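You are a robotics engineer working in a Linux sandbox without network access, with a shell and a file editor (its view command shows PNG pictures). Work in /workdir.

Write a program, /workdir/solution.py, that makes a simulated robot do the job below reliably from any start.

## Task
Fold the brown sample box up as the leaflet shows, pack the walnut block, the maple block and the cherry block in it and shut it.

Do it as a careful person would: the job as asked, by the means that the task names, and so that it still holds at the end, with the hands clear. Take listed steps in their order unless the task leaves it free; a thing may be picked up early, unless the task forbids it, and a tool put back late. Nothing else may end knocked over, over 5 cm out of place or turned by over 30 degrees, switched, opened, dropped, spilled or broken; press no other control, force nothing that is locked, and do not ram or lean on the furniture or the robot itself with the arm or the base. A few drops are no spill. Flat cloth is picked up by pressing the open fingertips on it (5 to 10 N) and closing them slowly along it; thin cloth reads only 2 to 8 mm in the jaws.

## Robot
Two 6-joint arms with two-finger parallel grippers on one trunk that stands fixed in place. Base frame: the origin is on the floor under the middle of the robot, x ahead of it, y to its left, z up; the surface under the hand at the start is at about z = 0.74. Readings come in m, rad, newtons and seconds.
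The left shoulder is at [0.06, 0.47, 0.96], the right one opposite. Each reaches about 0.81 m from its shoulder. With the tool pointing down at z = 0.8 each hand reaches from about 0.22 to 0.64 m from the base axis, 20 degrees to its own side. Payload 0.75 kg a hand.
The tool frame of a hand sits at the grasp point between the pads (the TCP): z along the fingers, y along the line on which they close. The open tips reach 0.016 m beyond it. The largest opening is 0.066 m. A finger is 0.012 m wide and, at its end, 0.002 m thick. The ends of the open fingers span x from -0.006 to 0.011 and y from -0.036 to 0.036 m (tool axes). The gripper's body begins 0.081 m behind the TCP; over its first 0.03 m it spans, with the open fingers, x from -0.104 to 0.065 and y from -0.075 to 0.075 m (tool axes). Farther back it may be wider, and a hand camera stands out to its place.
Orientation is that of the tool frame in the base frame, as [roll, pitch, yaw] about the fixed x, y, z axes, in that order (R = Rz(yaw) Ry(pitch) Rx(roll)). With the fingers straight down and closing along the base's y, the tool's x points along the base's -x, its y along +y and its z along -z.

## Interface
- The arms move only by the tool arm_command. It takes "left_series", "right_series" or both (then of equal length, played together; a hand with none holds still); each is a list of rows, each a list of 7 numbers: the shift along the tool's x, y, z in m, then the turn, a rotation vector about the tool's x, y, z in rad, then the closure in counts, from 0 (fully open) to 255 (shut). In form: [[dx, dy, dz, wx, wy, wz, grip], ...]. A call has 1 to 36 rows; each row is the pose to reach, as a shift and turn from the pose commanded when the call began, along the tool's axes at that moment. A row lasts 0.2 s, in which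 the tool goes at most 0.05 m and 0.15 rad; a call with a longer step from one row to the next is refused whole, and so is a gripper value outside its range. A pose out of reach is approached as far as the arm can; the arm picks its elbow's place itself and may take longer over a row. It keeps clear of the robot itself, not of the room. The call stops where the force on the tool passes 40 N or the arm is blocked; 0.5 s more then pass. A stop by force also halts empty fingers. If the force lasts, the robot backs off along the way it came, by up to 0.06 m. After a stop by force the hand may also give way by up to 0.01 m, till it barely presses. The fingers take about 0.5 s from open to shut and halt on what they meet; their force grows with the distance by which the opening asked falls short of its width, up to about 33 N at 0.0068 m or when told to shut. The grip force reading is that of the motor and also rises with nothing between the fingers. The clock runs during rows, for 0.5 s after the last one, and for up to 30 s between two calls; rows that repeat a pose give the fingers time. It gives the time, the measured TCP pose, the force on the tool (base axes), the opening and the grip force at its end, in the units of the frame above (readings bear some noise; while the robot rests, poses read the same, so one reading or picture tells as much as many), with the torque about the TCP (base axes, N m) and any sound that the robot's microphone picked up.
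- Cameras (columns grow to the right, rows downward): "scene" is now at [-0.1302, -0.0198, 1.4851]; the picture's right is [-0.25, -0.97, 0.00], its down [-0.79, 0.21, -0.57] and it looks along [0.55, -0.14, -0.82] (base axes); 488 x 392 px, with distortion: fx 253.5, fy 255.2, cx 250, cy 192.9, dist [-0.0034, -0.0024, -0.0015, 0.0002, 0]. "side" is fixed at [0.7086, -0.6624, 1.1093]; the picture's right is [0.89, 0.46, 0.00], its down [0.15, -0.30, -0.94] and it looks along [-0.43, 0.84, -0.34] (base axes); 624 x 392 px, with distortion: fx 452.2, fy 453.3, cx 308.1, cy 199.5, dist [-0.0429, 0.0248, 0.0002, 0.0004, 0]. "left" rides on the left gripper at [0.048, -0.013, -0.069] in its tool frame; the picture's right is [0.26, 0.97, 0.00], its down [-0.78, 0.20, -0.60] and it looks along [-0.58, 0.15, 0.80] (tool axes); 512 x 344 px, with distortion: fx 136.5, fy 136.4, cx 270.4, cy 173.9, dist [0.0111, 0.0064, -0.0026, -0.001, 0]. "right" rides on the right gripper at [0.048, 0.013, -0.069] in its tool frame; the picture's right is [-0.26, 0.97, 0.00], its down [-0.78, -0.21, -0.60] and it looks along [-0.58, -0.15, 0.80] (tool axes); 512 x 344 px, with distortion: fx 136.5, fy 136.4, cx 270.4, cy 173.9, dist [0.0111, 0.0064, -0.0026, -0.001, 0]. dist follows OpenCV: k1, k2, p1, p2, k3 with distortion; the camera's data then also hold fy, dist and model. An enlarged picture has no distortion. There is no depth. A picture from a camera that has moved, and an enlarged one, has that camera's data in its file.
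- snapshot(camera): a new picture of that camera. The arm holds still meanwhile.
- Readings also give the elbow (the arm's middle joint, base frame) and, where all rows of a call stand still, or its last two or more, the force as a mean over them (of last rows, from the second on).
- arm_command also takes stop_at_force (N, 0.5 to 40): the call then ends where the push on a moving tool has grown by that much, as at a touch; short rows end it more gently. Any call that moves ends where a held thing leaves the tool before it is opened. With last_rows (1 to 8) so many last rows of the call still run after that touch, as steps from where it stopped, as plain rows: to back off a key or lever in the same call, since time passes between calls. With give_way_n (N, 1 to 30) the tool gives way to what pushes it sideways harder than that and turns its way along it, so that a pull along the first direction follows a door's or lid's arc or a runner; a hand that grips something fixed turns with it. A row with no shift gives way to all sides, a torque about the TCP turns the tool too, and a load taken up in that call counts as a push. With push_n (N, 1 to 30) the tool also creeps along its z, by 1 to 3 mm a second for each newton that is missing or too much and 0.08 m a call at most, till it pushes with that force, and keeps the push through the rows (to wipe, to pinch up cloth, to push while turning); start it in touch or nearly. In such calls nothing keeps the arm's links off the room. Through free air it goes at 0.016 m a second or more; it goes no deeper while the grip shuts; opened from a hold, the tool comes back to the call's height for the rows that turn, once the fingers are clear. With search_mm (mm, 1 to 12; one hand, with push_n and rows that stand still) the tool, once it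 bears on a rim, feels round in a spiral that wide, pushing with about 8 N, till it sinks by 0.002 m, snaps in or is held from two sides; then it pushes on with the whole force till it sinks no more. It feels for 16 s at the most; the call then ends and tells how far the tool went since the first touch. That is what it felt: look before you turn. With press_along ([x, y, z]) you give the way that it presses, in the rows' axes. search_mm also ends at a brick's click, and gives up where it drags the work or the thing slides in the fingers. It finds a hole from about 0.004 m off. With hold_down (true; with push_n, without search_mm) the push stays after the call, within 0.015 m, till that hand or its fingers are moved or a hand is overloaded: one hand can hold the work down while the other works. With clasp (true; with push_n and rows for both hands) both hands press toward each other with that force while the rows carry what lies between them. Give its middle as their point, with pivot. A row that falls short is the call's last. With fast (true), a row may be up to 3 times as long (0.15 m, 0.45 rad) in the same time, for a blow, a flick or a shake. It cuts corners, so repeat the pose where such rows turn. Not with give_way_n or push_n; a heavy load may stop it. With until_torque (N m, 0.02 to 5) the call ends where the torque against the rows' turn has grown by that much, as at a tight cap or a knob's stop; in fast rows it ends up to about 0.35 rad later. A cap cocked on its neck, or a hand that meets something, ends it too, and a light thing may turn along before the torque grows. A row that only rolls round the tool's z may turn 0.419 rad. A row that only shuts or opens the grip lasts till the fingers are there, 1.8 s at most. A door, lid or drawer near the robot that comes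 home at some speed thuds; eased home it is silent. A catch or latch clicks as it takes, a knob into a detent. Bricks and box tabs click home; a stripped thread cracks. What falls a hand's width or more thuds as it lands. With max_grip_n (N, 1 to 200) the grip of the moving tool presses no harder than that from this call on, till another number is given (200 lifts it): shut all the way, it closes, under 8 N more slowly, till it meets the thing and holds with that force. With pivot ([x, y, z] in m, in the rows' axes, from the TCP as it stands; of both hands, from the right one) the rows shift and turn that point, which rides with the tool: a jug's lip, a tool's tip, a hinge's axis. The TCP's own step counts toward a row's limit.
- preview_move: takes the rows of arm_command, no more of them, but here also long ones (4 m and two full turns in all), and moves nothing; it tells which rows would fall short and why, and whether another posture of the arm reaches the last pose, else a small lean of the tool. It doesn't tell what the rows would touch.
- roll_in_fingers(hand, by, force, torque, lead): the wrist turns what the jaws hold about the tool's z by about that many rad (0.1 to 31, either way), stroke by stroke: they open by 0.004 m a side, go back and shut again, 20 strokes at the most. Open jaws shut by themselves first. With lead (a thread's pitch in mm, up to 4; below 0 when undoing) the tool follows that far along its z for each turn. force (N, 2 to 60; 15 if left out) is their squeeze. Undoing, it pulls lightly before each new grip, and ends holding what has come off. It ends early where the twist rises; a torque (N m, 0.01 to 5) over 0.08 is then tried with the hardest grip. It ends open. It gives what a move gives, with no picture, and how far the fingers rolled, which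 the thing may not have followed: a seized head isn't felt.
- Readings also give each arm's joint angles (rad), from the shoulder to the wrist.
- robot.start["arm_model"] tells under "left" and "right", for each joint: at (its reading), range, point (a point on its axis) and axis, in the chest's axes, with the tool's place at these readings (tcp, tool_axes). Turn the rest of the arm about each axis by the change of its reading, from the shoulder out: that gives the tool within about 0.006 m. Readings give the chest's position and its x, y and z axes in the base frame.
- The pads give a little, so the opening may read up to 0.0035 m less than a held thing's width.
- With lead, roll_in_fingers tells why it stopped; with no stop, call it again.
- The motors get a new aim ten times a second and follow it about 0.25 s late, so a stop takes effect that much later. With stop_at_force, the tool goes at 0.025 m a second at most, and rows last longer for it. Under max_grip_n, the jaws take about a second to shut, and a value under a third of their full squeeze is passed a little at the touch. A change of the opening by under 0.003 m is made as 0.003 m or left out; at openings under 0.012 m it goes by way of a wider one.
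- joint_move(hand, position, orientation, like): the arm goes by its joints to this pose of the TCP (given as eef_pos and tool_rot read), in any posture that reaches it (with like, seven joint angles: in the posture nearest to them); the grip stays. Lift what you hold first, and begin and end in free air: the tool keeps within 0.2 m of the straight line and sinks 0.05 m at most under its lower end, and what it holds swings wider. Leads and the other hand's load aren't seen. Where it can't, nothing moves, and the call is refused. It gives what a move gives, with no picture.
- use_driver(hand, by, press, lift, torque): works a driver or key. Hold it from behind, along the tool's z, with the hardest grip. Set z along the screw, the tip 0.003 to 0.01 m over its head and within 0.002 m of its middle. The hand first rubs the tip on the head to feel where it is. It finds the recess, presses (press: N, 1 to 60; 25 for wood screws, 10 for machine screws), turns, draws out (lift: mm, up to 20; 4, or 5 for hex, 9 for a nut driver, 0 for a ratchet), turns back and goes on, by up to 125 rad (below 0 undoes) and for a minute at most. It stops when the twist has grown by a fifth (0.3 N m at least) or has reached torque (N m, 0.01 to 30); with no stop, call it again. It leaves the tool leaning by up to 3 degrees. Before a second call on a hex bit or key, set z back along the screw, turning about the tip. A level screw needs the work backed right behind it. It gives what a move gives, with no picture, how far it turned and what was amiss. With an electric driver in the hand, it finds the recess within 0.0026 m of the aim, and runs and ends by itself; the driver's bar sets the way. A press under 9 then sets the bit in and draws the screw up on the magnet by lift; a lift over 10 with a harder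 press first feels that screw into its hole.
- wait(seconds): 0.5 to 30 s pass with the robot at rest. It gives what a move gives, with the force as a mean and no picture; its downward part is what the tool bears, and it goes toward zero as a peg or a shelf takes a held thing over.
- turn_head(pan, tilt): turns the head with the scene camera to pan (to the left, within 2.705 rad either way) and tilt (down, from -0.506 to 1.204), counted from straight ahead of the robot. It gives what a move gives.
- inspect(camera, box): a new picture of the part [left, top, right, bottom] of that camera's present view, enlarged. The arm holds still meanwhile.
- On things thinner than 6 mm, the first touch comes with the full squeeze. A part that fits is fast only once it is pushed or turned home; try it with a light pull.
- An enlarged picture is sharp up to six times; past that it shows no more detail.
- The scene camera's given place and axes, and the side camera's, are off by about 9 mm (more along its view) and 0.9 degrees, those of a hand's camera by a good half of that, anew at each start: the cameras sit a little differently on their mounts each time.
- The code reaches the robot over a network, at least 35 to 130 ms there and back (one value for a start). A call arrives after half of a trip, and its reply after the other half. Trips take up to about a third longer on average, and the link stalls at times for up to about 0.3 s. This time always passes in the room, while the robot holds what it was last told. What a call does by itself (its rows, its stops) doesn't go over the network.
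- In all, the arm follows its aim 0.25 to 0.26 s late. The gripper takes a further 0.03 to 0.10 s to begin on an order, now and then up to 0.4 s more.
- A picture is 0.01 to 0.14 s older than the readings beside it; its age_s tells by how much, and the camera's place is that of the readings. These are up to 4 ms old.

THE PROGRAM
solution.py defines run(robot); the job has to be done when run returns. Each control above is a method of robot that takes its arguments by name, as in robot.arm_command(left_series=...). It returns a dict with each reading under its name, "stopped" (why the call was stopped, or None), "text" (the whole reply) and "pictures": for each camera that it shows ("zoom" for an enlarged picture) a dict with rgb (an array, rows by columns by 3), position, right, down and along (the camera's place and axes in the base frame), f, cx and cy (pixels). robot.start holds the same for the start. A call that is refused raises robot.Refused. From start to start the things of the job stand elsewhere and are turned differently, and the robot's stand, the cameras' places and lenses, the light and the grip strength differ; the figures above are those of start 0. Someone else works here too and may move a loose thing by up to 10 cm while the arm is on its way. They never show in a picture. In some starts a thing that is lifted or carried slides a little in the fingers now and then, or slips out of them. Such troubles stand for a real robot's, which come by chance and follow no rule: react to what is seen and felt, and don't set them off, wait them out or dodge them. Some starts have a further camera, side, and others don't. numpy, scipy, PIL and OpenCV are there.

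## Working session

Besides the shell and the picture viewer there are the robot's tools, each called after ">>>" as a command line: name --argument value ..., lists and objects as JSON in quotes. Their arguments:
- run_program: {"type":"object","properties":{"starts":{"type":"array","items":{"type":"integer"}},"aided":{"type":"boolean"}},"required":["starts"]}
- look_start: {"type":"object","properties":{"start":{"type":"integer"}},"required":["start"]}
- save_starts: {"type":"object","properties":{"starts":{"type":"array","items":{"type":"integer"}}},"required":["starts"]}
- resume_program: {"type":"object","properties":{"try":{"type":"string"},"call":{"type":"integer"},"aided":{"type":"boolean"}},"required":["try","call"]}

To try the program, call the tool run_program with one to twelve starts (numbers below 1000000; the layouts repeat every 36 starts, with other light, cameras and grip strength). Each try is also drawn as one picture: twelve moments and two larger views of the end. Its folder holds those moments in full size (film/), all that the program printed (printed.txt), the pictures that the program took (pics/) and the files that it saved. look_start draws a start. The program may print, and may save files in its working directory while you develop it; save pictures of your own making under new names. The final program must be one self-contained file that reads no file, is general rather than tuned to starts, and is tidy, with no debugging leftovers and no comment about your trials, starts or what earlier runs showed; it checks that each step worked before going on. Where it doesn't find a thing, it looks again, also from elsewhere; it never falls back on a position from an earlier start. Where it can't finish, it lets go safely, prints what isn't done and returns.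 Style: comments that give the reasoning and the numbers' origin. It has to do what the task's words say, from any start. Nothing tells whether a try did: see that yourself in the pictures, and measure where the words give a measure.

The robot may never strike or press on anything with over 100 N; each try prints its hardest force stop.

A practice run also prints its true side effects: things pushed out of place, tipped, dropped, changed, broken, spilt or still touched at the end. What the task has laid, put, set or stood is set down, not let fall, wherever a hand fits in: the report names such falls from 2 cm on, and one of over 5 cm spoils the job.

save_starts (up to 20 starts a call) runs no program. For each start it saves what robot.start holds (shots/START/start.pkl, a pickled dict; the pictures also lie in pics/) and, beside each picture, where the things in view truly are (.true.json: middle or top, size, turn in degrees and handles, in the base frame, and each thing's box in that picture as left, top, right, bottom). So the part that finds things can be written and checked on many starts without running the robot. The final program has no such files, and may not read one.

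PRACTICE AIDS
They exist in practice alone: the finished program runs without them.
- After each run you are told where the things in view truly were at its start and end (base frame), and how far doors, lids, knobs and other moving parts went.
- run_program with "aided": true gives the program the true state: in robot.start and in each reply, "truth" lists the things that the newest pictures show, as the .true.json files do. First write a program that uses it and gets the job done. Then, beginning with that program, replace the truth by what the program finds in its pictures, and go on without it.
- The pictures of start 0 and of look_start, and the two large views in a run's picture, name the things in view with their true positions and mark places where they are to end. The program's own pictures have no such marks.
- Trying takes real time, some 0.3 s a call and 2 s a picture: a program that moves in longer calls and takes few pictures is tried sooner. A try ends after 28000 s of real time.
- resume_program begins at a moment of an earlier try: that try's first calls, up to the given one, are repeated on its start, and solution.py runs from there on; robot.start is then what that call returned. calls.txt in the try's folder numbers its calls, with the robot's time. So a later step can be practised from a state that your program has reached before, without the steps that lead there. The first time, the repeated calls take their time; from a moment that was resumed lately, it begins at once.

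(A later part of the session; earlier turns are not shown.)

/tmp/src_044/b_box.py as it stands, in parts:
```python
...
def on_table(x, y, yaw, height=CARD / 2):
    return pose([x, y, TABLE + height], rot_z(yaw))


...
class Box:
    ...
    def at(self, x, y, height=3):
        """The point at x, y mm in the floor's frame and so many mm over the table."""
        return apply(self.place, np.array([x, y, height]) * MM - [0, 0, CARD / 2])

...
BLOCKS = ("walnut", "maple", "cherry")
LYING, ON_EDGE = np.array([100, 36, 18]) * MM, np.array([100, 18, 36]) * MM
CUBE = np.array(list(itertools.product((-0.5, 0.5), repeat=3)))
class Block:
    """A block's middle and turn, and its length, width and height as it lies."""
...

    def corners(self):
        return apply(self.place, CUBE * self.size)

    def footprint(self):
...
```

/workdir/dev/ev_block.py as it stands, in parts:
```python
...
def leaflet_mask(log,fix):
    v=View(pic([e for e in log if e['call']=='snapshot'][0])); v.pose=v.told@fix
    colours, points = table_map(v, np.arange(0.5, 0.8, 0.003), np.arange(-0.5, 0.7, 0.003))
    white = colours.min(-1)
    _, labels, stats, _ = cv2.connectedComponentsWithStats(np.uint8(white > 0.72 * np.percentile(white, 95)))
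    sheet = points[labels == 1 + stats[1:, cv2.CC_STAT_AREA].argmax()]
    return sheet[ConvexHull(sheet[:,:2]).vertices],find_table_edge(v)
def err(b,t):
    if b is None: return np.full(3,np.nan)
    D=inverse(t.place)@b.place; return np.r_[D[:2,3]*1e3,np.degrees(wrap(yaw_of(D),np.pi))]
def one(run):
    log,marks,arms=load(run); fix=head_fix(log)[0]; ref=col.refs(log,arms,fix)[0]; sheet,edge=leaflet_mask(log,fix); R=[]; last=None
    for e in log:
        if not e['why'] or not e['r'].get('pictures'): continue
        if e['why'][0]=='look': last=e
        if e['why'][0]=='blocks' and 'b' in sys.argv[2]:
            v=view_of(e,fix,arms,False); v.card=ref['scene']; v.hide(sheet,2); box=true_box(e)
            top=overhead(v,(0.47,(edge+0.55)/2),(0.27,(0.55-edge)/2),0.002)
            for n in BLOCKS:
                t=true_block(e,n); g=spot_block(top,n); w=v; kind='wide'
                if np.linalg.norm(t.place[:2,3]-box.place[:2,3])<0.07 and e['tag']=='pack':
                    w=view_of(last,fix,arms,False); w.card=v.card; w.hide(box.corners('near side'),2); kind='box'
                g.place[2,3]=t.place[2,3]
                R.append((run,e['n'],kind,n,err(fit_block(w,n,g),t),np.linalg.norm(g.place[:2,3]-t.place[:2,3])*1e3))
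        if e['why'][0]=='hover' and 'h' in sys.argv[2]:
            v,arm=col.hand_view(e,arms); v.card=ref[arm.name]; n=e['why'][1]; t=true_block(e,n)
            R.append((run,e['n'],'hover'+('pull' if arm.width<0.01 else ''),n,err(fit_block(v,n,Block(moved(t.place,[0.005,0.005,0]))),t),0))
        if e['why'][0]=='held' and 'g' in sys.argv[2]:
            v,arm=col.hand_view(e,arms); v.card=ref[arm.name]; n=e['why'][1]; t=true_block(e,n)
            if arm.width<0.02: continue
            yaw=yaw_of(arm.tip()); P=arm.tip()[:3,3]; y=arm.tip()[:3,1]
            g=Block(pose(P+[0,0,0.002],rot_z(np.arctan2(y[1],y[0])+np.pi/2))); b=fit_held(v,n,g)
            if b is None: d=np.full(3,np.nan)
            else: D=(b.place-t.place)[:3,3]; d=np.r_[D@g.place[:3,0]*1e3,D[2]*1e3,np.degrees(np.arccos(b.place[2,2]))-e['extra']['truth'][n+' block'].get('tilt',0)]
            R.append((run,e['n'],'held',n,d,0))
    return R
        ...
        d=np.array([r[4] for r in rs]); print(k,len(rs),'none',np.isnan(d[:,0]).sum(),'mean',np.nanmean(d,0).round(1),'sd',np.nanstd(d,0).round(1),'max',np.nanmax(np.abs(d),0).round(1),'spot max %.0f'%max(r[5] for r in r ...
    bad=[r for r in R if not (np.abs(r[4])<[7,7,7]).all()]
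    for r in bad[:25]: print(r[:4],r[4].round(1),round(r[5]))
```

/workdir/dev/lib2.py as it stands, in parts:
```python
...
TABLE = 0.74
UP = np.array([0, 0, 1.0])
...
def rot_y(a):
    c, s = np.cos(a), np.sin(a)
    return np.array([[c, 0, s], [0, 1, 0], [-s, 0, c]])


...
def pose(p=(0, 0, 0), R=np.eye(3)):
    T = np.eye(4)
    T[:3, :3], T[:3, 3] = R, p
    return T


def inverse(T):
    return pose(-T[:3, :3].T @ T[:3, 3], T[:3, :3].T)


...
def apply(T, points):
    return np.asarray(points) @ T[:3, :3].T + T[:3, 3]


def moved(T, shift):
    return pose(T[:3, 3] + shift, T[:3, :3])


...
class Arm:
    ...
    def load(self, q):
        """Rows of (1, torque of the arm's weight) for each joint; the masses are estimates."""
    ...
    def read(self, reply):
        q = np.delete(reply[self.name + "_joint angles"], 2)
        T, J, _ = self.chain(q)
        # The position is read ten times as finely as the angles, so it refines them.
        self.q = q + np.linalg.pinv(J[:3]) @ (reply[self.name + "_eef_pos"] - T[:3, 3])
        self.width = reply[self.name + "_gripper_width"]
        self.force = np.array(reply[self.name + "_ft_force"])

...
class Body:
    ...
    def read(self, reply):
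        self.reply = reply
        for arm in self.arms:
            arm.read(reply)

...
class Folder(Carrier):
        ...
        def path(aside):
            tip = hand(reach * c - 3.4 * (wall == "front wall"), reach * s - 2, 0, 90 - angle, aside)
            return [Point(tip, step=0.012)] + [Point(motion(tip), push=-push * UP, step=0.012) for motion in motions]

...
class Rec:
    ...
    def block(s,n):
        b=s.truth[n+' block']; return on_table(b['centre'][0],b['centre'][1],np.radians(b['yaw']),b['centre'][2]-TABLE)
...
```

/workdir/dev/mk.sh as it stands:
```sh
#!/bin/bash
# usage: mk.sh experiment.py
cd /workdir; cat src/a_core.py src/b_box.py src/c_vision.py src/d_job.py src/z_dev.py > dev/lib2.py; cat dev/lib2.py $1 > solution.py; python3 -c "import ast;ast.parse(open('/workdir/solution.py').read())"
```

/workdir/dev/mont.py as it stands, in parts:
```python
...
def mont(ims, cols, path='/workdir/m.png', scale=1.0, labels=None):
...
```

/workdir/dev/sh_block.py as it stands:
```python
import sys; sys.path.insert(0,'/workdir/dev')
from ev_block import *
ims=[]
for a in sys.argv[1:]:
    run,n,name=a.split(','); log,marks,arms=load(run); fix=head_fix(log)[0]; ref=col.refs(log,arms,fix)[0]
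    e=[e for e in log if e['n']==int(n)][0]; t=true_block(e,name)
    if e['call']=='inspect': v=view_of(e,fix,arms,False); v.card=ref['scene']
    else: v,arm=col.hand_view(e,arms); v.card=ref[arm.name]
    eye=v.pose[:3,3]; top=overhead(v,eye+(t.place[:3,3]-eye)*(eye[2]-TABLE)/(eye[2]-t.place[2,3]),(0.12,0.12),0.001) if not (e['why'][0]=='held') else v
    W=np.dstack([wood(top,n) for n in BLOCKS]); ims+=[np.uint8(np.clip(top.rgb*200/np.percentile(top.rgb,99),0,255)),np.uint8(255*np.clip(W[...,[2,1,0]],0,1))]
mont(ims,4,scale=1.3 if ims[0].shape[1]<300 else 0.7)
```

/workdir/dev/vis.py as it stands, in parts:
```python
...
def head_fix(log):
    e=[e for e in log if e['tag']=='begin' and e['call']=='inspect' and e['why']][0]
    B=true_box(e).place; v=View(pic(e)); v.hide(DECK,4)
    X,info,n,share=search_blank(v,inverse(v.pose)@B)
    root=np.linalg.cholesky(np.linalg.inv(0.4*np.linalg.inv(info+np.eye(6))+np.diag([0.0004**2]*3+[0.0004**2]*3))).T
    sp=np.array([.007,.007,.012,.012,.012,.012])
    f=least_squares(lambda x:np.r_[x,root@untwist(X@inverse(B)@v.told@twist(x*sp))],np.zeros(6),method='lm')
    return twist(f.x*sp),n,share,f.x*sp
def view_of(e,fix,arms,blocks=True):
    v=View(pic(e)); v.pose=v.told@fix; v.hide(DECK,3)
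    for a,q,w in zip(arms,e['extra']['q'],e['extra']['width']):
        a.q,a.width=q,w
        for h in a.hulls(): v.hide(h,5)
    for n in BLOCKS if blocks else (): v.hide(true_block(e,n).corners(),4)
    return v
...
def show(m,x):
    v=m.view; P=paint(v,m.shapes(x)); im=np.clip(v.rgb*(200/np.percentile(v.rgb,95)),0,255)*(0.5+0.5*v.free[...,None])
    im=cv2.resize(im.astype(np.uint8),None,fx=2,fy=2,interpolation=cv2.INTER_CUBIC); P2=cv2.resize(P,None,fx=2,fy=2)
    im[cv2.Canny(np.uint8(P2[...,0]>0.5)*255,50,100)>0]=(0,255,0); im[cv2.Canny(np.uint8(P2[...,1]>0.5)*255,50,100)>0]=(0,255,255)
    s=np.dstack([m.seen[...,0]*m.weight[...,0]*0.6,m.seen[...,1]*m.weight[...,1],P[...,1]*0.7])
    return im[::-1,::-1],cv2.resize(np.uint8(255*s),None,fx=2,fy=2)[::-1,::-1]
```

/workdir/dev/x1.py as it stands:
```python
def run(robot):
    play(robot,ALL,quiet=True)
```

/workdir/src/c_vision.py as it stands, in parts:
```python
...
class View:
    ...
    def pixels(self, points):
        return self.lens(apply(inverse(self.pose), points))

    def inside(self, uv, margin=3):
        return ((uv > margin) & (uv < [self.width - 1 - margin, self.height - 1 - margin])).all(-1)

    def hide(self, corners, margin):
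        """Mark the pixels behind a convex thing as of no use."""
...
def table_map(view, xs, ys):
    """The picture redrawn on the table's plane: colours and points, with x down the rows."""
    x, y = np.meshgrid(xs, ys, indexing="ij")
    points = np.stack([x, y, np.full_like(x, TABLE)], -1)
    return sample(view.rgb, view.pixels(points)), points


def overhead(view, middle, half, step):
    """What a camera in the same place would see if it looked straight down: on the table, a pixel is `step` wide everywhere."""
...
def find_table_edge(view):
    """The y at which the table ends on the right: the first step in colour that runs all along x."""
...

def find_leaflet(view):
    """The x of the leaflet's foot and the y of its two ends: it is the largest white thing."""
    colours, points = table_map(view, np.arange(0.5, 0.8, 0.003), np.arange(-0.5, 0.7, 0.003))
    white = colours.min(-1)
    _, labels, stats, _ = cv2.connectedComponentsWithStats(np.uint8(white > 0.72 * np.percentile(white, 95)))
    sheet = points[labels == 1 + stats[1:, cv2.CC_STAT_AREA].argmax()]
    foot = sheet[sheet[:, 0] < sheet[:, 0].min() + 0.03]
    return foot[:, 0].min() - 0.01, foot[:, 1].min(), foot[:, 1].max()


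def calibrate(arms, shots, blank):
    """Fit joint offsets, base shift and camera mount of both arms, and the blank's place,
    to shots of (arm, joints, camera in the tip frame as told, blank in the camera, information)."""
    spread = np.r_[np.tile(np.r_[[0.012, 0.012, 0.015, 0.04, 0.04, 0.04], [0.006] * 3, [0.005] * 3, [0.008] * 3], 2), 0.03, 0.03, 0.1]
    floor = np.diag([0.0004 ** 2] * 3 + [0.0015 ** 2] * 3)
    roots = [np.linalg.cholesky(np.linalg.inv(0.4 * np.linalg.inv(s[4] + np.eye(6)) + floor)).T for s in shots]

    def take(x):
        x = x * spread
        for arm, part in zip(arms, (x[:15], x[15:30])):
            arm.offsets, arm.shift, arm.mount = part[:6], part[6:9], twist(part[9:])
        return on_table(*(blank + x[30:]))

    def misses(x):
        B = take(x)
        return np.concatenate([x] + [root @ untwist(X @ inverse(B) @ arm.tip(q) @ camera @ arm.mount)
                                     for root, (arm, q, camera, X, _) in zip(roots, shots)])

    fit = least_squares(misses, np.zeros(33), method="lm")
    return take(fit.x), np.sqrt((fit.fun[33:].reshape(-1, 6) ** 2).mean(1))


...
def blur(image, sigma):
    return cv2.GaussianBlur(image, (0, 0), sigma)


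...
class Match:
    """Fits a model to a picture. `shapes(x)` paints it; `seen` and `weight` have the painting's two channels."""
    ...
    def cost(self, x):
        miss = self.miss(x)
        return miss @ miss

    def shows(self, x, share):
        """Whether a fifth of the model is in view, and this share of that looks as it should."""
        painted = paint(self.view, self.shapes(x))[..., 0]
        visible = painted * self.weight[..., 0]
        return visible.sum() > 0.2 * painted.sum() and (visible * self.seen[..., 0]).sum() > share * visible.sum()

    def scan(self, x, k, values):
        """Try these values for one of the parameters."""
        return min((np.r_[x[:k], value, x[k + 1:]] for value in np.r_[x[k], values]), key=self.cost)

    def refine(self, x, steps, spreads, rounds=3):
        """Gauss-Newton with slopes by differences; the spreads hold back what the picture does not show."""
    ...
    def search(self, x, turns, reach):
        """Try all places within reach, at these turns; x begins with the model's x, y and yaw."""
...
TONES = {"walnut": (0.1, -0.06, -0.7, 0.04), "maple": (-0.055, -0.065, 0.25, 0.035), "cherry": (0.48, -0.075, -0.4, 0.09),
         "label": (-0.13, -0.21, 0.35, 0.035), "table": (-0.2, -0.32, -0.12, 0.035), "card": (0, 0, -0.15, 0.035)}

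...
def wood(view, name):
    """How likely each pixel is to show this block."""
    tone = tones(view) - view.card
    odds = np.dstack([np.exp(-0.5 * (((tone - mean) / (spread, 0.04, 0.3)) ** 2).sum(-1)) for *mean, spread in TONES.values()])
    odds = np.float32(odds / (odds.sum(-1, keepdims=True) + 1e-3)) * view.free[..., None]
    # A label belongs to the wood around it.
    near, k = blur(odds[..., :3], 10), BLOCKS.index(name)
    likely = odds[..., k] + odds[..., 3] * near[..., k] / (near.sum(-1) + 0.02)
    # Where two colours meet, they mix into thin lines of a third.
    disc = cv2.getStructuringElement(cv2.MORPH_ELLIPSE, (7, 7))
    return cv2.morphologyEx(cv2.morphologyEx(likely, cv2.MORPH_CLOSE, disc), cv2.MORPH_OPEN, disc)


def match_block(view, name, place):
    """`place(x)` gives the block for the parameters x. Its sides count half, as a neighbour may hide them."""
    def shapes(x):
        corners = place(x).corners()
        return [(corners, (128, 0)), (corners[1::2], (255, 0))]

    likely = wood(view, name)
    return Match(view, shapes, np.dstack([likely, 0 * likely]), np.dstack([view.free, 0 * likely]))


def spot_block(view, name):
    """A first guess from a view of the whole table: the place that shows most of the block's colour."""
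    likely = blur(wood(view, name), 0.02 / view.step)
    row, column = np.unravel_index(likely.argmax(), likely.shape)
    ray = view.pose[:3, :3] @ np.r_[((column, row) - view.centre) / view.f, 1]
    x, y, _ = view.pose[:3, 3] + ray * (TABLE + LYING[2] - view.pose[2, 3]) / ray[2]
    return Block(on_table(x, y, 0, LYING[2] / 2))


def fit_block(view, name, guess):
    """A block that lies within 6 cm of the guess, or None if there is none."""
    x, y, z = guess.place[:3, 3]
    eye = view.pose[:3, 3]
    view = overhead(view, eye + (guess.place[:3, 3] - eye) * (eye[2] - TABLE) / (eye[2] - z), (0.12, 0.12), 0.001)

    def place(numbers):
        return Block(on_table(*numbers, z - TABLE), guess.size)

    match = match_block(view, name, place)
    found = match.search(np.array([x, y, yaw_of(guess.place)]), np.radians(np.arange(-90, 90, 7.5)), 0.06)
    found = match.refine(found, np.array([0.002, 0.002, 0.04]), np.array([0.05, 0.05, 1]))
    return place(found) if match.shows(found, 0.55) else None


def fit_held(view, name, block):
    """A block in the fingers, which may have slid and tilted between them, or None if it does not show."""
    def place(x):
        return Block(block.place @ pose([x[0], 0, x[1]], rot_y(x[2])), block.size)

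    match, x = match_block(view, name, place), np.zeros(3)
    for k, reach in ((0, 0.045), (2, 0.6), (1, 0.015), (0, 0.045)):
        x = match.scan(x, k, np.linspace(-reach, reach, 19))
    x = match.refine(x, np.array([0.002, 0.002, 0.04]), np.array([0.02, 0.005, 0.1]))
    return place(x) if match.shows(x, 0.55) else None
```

View /workdir/m.png

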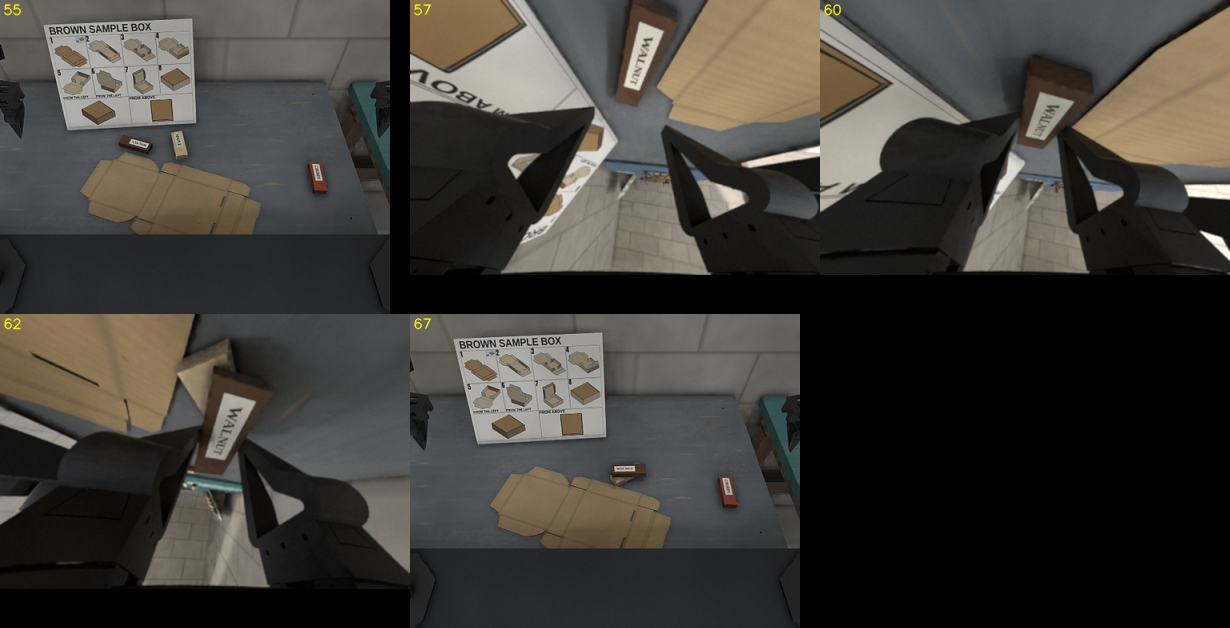

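```bash
cd /workdir && python3 - <<'E'
p='src/c_vision.py'; s=open(p).read()
s=s.replace('''"card": (0, 0, -0.15, 0.035)}''','''"card": (0, 0, -0.1, 0.035),
         "shade": (0.01, -0.01, -0.75, 0.035)}''')
a=s.index('    # A label belongs to the wood around it.'); b=s.index('def match_block')
s=s[:a]+'''    # Where two colours meet, they mix into thin lines of a third. A label belongs to the wood around it.
    disc, k = cv2.getStructuringElement(cv2.MORPH_ELLIPSE, (7, 7)), BLOCKS.index(name)
    near = blur(cv2.morphologyEx(odds[..., :3], cv2.MORPH_OPEN, disc), 12)
    likely = odds[..., k] + odds[..., 3] * near[..., k] / (near.sum(-1) + 0.005)
    return cv2.morphologyEx(cv2.morphologyEx(likely, cv2.MORPH_CLOSE, disc), cv2.MORPH_OPEN, disc)


'''+s[b:]
a=s.index('def match_block'); b=s.index('def spot_block')
s=s[:a]+'''def match_block(view, likely, place):
    """`place(x)` gives the block for the parameters x. Its sides count half, as a neighbour may hide them."""
    def shapes(x):
        corners = place(x).corners()
        return [(corners, (128, 0)), (corners[1::2], (255, 0))]

    return Match(view, shapes, np.dstack([likely, 0 * likely]), np.dstack([view.free, 0 * likely]))


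'''+s[b:]
a=s.index('def spot_block')
s=s[:a]+'''def spot_block(view, name):
    """A first guess from a view of the whole table: the x and y that show most of the block's colour."""
    likely = blur(wood(view, name), 0.02 / view.step)
    row, column = np.unravel_index(likely.argmax(), likely.shape)
    return view.meet(np.array([column, row]), pose([0, 0, TABLE + LYING[2]]))[:2]


def fit_block(view, name, guesses):
    """A block within 6 cm of the guesses, which differ in its height and the face it lies on; None if there is none."""
    middle = view.meet(view.pixels(guesses[0].place[:3, 3]), pose([0, 0, TABLE]))
    view = overhead(view, middle, (0.12, 0.12), 0.001)
    likely, fits = wood(view, name), []
    for guess in guesses:
        match = match_block(view, likely, guess.at)
        x = match.search(np.r_[guess.place[:2, 3], 0], np.radians(np.arange(-90, 90, 7.5)), 0.06)
        x = match.refine(x, np.array([0.002, 0.002, 0.04]), np.array([0.05, 0.05, 1]))
        if match.shows(x, 0.6):
            # The first guess is by far the likeliest.
            fits.append((match.cost(x) * (1 if guess is guesses[0] else 1.3), len(fits), guess.at(x)))
    return min(fits)[2] if fits else None


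def fit_held(view, name, block):
    """A block in the fingers, which may have slid and tilted between them, or None if it does not show."""
    def place(x):
        return Block(block.place @ pose([x[0], 0, x[1]], rot_y(x[2])), block.size)

    match = match_block(view, wood(view, name), place)
    slid = match.scan(np.zeros(3), 0, np.arange(-0.045, 0.046, 0.003))
    starts = [slid, match.scan(slid, 2, np.arange(-0.6, 0.61, 0.06))]
    x = min((match.refine(x, np.array([0.002, 0.002, 0.04]), np.array([0.02, 0.005, 0.1])) for x in starts), key=match.cost)
    return place(x) if match.shows(x, 0.6) else None
'''
s=s.replace('''    def inside(self, uv, margin=3):''','''    def meet(self, uv, plane):
        """Where the rays through these pixels meet a frame's xy plane, leaving out the lens's slight distortion."""
        eye = inverse(plane) @ self.pose
        rays = np.insert((uv - self.centre) / self.f, 2, 1, -1) @ eye[:3, :3].T
        return apply(plane, eye[:3, 3] - rays * eye[2, 3] / rays[..., 2:])

    def inside(self, uv, margin=3):''')
a=s.index('def find_leaflet'); b=s.index('def calibrate')
s=s[:a]+'''def find_leaflet(view):
    """The outline of the leaflet, which is the largest white thing. It faces the robot and leans back by 30 degrees."""
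    colours, points = table_map(view, np.arange(0.5, 1.3, 0.003), np.arange(-0.6, 0.8, 0.003))
    white = colours.min(-1)
    _, labels, stats, _ = cv2.connectedComponentsWithStats(np.uint8(white > 0.72 * np.percentile(white[:100], 95)))
    sheet = points[labels == 1 + stats[1:, cv2.CC_STAT_AREA].argmax()]
    foot = pose([sheet[:, 0].min(), 0, TABLE], rot_y(np.radians(-60)))
    return view.meet(view.pixels(sheet[ConvexHull(sheet[:, :2]).vertices]), foot)


'''+s[b:]
open(p,'w').write(s)
p='src/b_box.py'; s=open(p).read()
s=s.replace('''    def corners(self):
        return apply(self.place, CUBE * self.size)
''','''    def at(self, numbers):
        """The same block, at the same height, with this x, y and yaw."""
        return Block(on_table(*numbers, self.place[2, 3] - TABLE), self.size)

    def corners(self):
        return apply(self.place, CUBE * self.size)
''')
open(p,'w').write(s)
p='dev/ev_block.py'; s=open(p).read()
a=s.index("    colours, points"); b=s.index("def err")
s=s[:a]+"    return find_leaflet(v),find_table_edge(v)\n"+s[b:]
s=s.replace("g=spot_block(top,n); w=v","g=t.at(np.r_[spot_block(top,n),0]); w=v").replace("fit_block(w,n,g)","fit_block(w,n,[g])")
s=s.replace("R.append((run,e['n'],'hover'+('pull' if arm.width<0.01 else ''),n,err(fit_block(v,n,Block(moved(t.place,[0.005,0.005,0]))),t),0))",
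"v.hide(sheet,2); g=moved(t.place,[0.005,0.005,0]); b=fit_block(v,n,[Block(g),Block(moved(g,0.018*UP)),Block(moved(g,0.009*UP),ON_EDGE)]); R.append((run,e['n'],'hover'+('pull' if arm.width<0.01 else ''),n,err(b,t),0 if b is None else 1e3*(b.place[2,3]-t.place[2,3])))")
s=s.replace("            if arm.width<0.02: continue\n","            if arm.width<0.02: continue\n            v.hide(sheet,2)\n")
open(p,'w').write(s)
E
dev/mk.sh dev/x1.py; python3 - <<'E'
import sys; sys.path.insert(0,'/workdir/dev')
from ev_block import *
ims=[]
for run in sorted(glob.glob('/workdir/runs/04[34]*')):
    run=os.path.basename(run); log,marks,arms=load(run); fix=head_fix(log)[0]; sheet,edge=leaflet_mask(log,fix)
    print(run,sheet.min(0),sheet.max(0),np.round(marks['end']['job']['leaflet'],3),round(edge,3))
    e=[e for e in log if e['why'] and e['why'][0]=='blocks'][0]; v=view_of(e,fix,arms,False); v.hide(sheet,2); ims.append(np.uint8(v.rgb*(0.5+0.5*v.free[...,None]))[:260])
mont(ims[:12],4,scale=0.7)
E
time python3 dev/ev_block.py '04[34]' bhg
```

```text
043_start0 [ 0.635 -0.221  0.74 ] [0.787 0.204 1.004] [ 0.58  -0.197  0.217] -0.545
043_start1 [ 0.62 -0.25  0.74] [0.774 0.176 1.007] [ 0.616 -0.26   0.181] -0.545
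043_start4 [ 0.626 -0.223  0.74 ] [0.779 0.203 1.005] [ 0.634 -0.233  0.199] -0.545
043_start6 [0.593 0.006 0.74 ] [0.753 0.438 1.016] [0.586 0.091 0.43 ] -0.47
043_start7 [ 0.623 -0.053  0.74 ] [0.776 0.371 1.004] [ 0.61  -0.041  0.394] -0.465
043_start9 [ 0.608 -0.051  0.74 ] [0.761 0.372 1.005] [ 0.586 -0.035  0.385] -0.415
044_start10 [ 0.611 -0.209  0.74 ] [0.764 0.216 1.006] [ 0.595 -0.203  0.22 ] -0.515
044_start11 [ 0.656 -0.184  0.74 ] [0.804 0.241 0.996] [ 0.649 -0.191  0.229] -0.545
044_start2 [ 0.629 -0.25   0.74 ] [0.781 0.178 1.003] [ 0.586 -0.251  0.175] -0.52
044_start3 [ 0.62  -0.218  0.74 ] [0.772 0.207 1.004] [ 0.619 -0.212  0.214] -0.515
044_start6 [0.593 0.006 0.74 ] [0.753 0.437 1.017] [0.586 0.082 0.43 ] -0.47
044_start7 [ 0.623 -0.054  0.74 ] [0.775 0.369 1.004] [ 0.61  -0.041  0.394] -0.465
044_start8 [ 0.629 -0.19   0.74 ] [0.782 0.236 1.006] [ 0.604 -0.176  0.25 ] -0.525
('box', 'cherry') 10 none 0 mean [-0.2  0.1  0.4] sd [0.5 0.3 0.3] max [1.1 0.6 0.9] spot max 23
('box', 'maple') 20 none 0 mean [ 0.   0.2 -0.1] sd [0.8 1.1 0.5] max [1.5 1.8 1. ] spot max 18
('box', 'walnut') 31 none 0 mean [0.1 0.1 0.2] sd [0.8 0.8 0.6] max [1.5 1.4 1.9] spot max 25
('held', 'cherry') 60 none 0 mean [-0.4 -0.3  1.4] sd [1.4 2.8 4.2] max [ 3.3 10.8 20.2] spot max 0
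('held', 'maple') 79 none 0 mean [-0.   0.2  0.7] sd [2.1 1.4 1.2] max [8.2 3.4 6.1] spot max 0
('held', 'walnut') 82 none 0 mean [-0.5 -1.1  0.6] sd [1.5 1.4 1.3] max [ 4.1  5.  10.6] spot max 0
('hover', 'cherry') 27 none 0 mean [-0.1 -0.9  0. ] sd [1.5 1.1 0.3] max [3.2 3.1 0.6] spot max 0
('hover', 'maple') 37 none 0 mean [ 0.6  0.5 -0.1] sd [1.7 1.7 0.6] max [4.2 4.2 1.3] spot max 18
('hover', 'walnut') 36 none 0 mean [ 0.2  0.  -0.1] sd [2.  1.4 0.5] max [5.9 4.3 1.5] spot max 0
('hoverpull', 'maple') 2 none 0 mean [9.8 4.2 0.3] sd [9.8 0.5 1.4] max [19.6  4.7  1.7] spot max 0
('hoverpull', 'walnut') 2 none 0 mean [-0.3 -0.1  0.3] sd [0.1 0.1 0.1] max [0.4 0.2 0.4] spot max 0
('wide', 'cherry') 117 none 0 mean [ 1.3 -1.   0.3] sd [2.8 2.2 0.6] max [9.  6.1 2.5] spot max 21
('wide', 'maple') 107 none 2 mean [0.5 0.7 0.2] sd [2.  1.5 1.1] max [4.9 4.6 3.3] spot max 59
('wide', 'walnut') 96 none 0 mean [ 0.5 -0.4 -0.3] sd [1.8 1.5 1.4] max [4.5 4.  4.3] spot max 22
('043_start1', 53, 'wide', 'cherry') [ 9.  -2.   2.4] 18
('043_start6', 67, 'wide', 'maple') [nan nan nan] 49
('043_start7', 48, 'held', 'cherry') [ 1.2 10.4 18.2] 0
('043_start7', 62, 'held', 'cherry') [ 2.2 10.5 20.2] 0
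('044_start11', 86, 'held', 'maple') [-8.2 -0.3  0.2] 0
('044_start3', 60, 'held', 'walnut') [-2.8  2.4 10.6] 0
('044_start6', 67, 'wide', 'maple') [nan nan nan] 47
('044_start7', 48, 'held', 'cherry') [ 1.4 10.8 19.3] 0
('044_start8', 133, 'hoverpull', 'maple') [19.6  4.7 -1.1] 0
real	1m25.835s
user	2m32.659s
sys	0m3.341s
```

View /workdir/m.png

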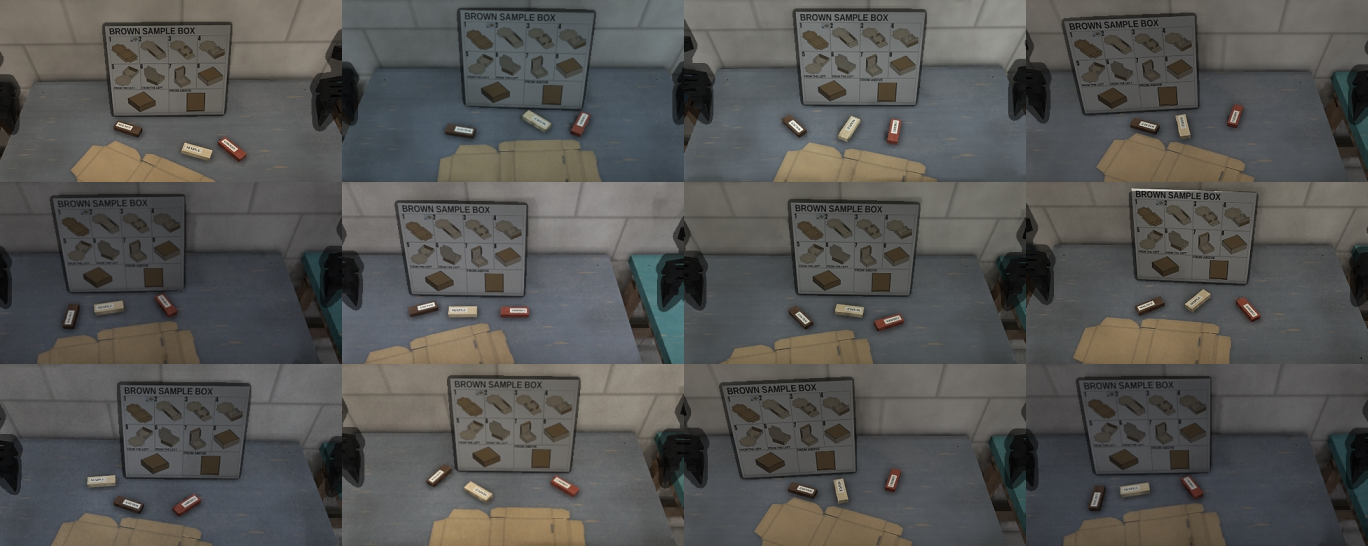

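```bash
cd /workdir && python3 - <<'E'
p='src/c_vision.py'; s=open(p).read()
a=s.index('def find_leaflet'); b=s.index('def calibrate')
s=s[:a]+'''def find_leaflet(view):
    """Points round the leaflet, the largest white thing. It faces the robot and leans back by 30 degrees."""
    colours, points = table_map(view, np.arange(0.5, 0.8, 0.003), np.arange(-0.6, 0.7, 0.003))
    white = colours.min(-1)
    _, labels, stats, _ = cv2.connectedComponentsWithStats(np.uint8(white > 0.72 * np.percentile(white, 95)))
    sheet = points[labels == 1 + stats[1:, cv2.CC_STAT_AREA].argmax()]
    foot = pose([sheet[:, 0].min(), 0, TABLE], rot_y(np.radians(-60)))
    # Only its lowest third has the table behind it, and not the pale wall.
    low = view.meet(view.pixels(sheet[ConvexHull(sheet[:, :2]).vertices]), foot)
    return np.vstack([low, low + 0.21 * foot[:3, 0]])


'''+s[b:]
s=s.replace('''def match_block(view, likely, place):
    """`place(x)` gives the block for the parameters x. Its sides count half, as a neighbour may hide them."""
    def shapes(x):
        corners = place(x).corners()
        return [(corners, (128, 0)), (corners[1::2], (255, 0))]
''','''def match_block(view, likely, place, sides):
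    """`place(x)` gives the block for the parameters x; `sides` is the chance that no neighbour hides its sides."""
    def shapes(x):
        corners = place(x).corners()
        return [(corners, (255 * sides, 0)), (corners[1::2], (255, 0))]
''')
s=s.replace("match_block(view, likely, guess.at)","match_block(view, likely, guess.at, 0.55)").replace("match_block(view, wood(view, name), place)","match_block(view, wood(view, name), place, 1)")
open(p,'w').write(s)
p='dev/ev_block.py'; s=open(p).read()
s=s.replace("if not (np.abs(r[4])<[7,7,7]).all()","if not (np.abs(r[4])<[7,7,7]).all() or ('hover' in r[2] and abs(r[5])>3)")
open(p,'w').write(s)
E
dev/mk.sh dev/x1.py; time python3 dev/ev_block.py '04[34]' hg
```

```text
('held', 'cherry') 60 none 0 mean [-0.7 -0.9  0.6] sd [1.3 1.4 1. ] max [2.8 4.  4.7] spot max 0
('held', 'maple') 79 none 0 mean [-0.3  0.1  0.7] sd [2.2 1.4 1.2] max [11.9  3.4  6.2] spot max 0
('held', 'walnut') 82 none 0 mean [-1.  -1.2  0.3] sd [1.8 1.3 1.3] max [5.5 5.1 6.9] spot max 0
('hover', 'cherry') 27 none 0 mean [-0.1 -0.9  0. ] sd [1.5 1.1 0.3] max [3.2 3.1 0.6] spot max 0
('hover', 'maple') 37 none 0 mean [ 0.6  0.5 -0.2] sd [1.7 1.7 0.5] max [4.2 4.2 1.3] spot max 18
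('hover', 'walnut') 36 none 0 mean [ 0.2  0.  -0.1] sd [2.  1.4 0.5] max [5.9 4.3 1.5] spot max 0
('hoverpull', 'maple') 2 none 0 mean [9.8 4.3 0.1] sd [9.8 0.5 1.3] max [19.6  4.7  1.4] spot max 0
('hoverpull', 'walnut') 2 none 0 mean [-0.3 -0.   0.3] sd [0.  0.2 0. ] max [0.4 0.2 0.3] spot max 0
('043_start9', 117, 'hover', 'maple') [-0.5  1.9  0.1] 18
('043_start9', 492, 'hover', 'maple') [-0.4  2.4  0.7] 18
('044_start11', 86, 'held', 'maple') [-11.9  -0.4   2.1] 0
('044_start8', 133, 'hoverpull', 'maple') [19.6  4.7 -1.1] 0
real	0m53.492s
user	1m32.362s
sys	0m2.213s
```

```bash
cd /workdir && python3 dev/sh_block.py 043_start9,117,maple 043_start9,492,maple 044_start11,86,maple; grep "blocks" runs/043_start9/out.txt | cut -c1-150
```

```text
    blocks 43 [('w', 0.532, 0.313, 0.749, 109), ('m', 0.518, 0.169, 0.749, -90), ('c', 0.516, -0.016, 0.749, 89)]
    blocks 55 [('w', 0.532, 0.313, 0.749, 109), ('m', 0.518, 0.169, 0.749, -90), ('c', 0.398, -0.351, 0.749, -180)]
    blocks 67 [('w', 0.38, -0.06, 0.749, -180), ('m', 0.518, 0.169, 0.749, -90), ('c', 0.398, -0.351, 0.749, -180)]
    blocks 79 [('w', 0.531, -0.341, 0.749, -179), ('m', 0.518, 0.169, 0.749, -90), ('c', 0.398, -0.351, 0.749, -180)]
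    blocks 91 [('w', 0.531, -0.341, 0.749, -179), ('m', 0.381, -0.058, 0.749, 1), ('c', 0.398, -0.351, 0.749, -180)]
    blocks 103 [('w', 0.531, -0.341, 0.749, -179), ('m', 0.661, -0.3, 0.749, -1), ('c', 0.398, -0.351, 0.749, -180)]
    blocks 115 [('w', 0.531, -0.341, 0.749, -179), ('m', 0.658, -0.298, 0.749, 0), ('c', 0.398, -0.351, 0.749, -180)]
    blocks 127 [('w', 0.531, -0.341, 0.749, -179), ('m', 0.661, -0.302, 0.749, -1), ('c', 0.398, -0.351, 0.749, -180)]
    blocks 475 [('w', 0.531, -0.341, 0.749, -179), ('m', 0.661, -0.302, 0.749, -1), ('c', 0.398, -0.351, 0.749, -180)]
    blocks 490 [('w', 0.434, 0.018, 0.752, -90), ('m', 0.661, -0.302, 0.749, -1), ('c', 0.398, -0.351, 0.749, -180)]
    blocks 505 [('w', 0.428, 0.016, 0.752, -92), ('m', 0.348, 0.02, 0.752, 91), ('c', 0.398, -0.351, 0.749, -180)]
    blocks 520 [('w', 0.434, 0.017, 0.752, -91), ('m', 0.342, 0.021, 0.752, 88), ('c', 0.389, 0.017, 0.752, -91)]
```

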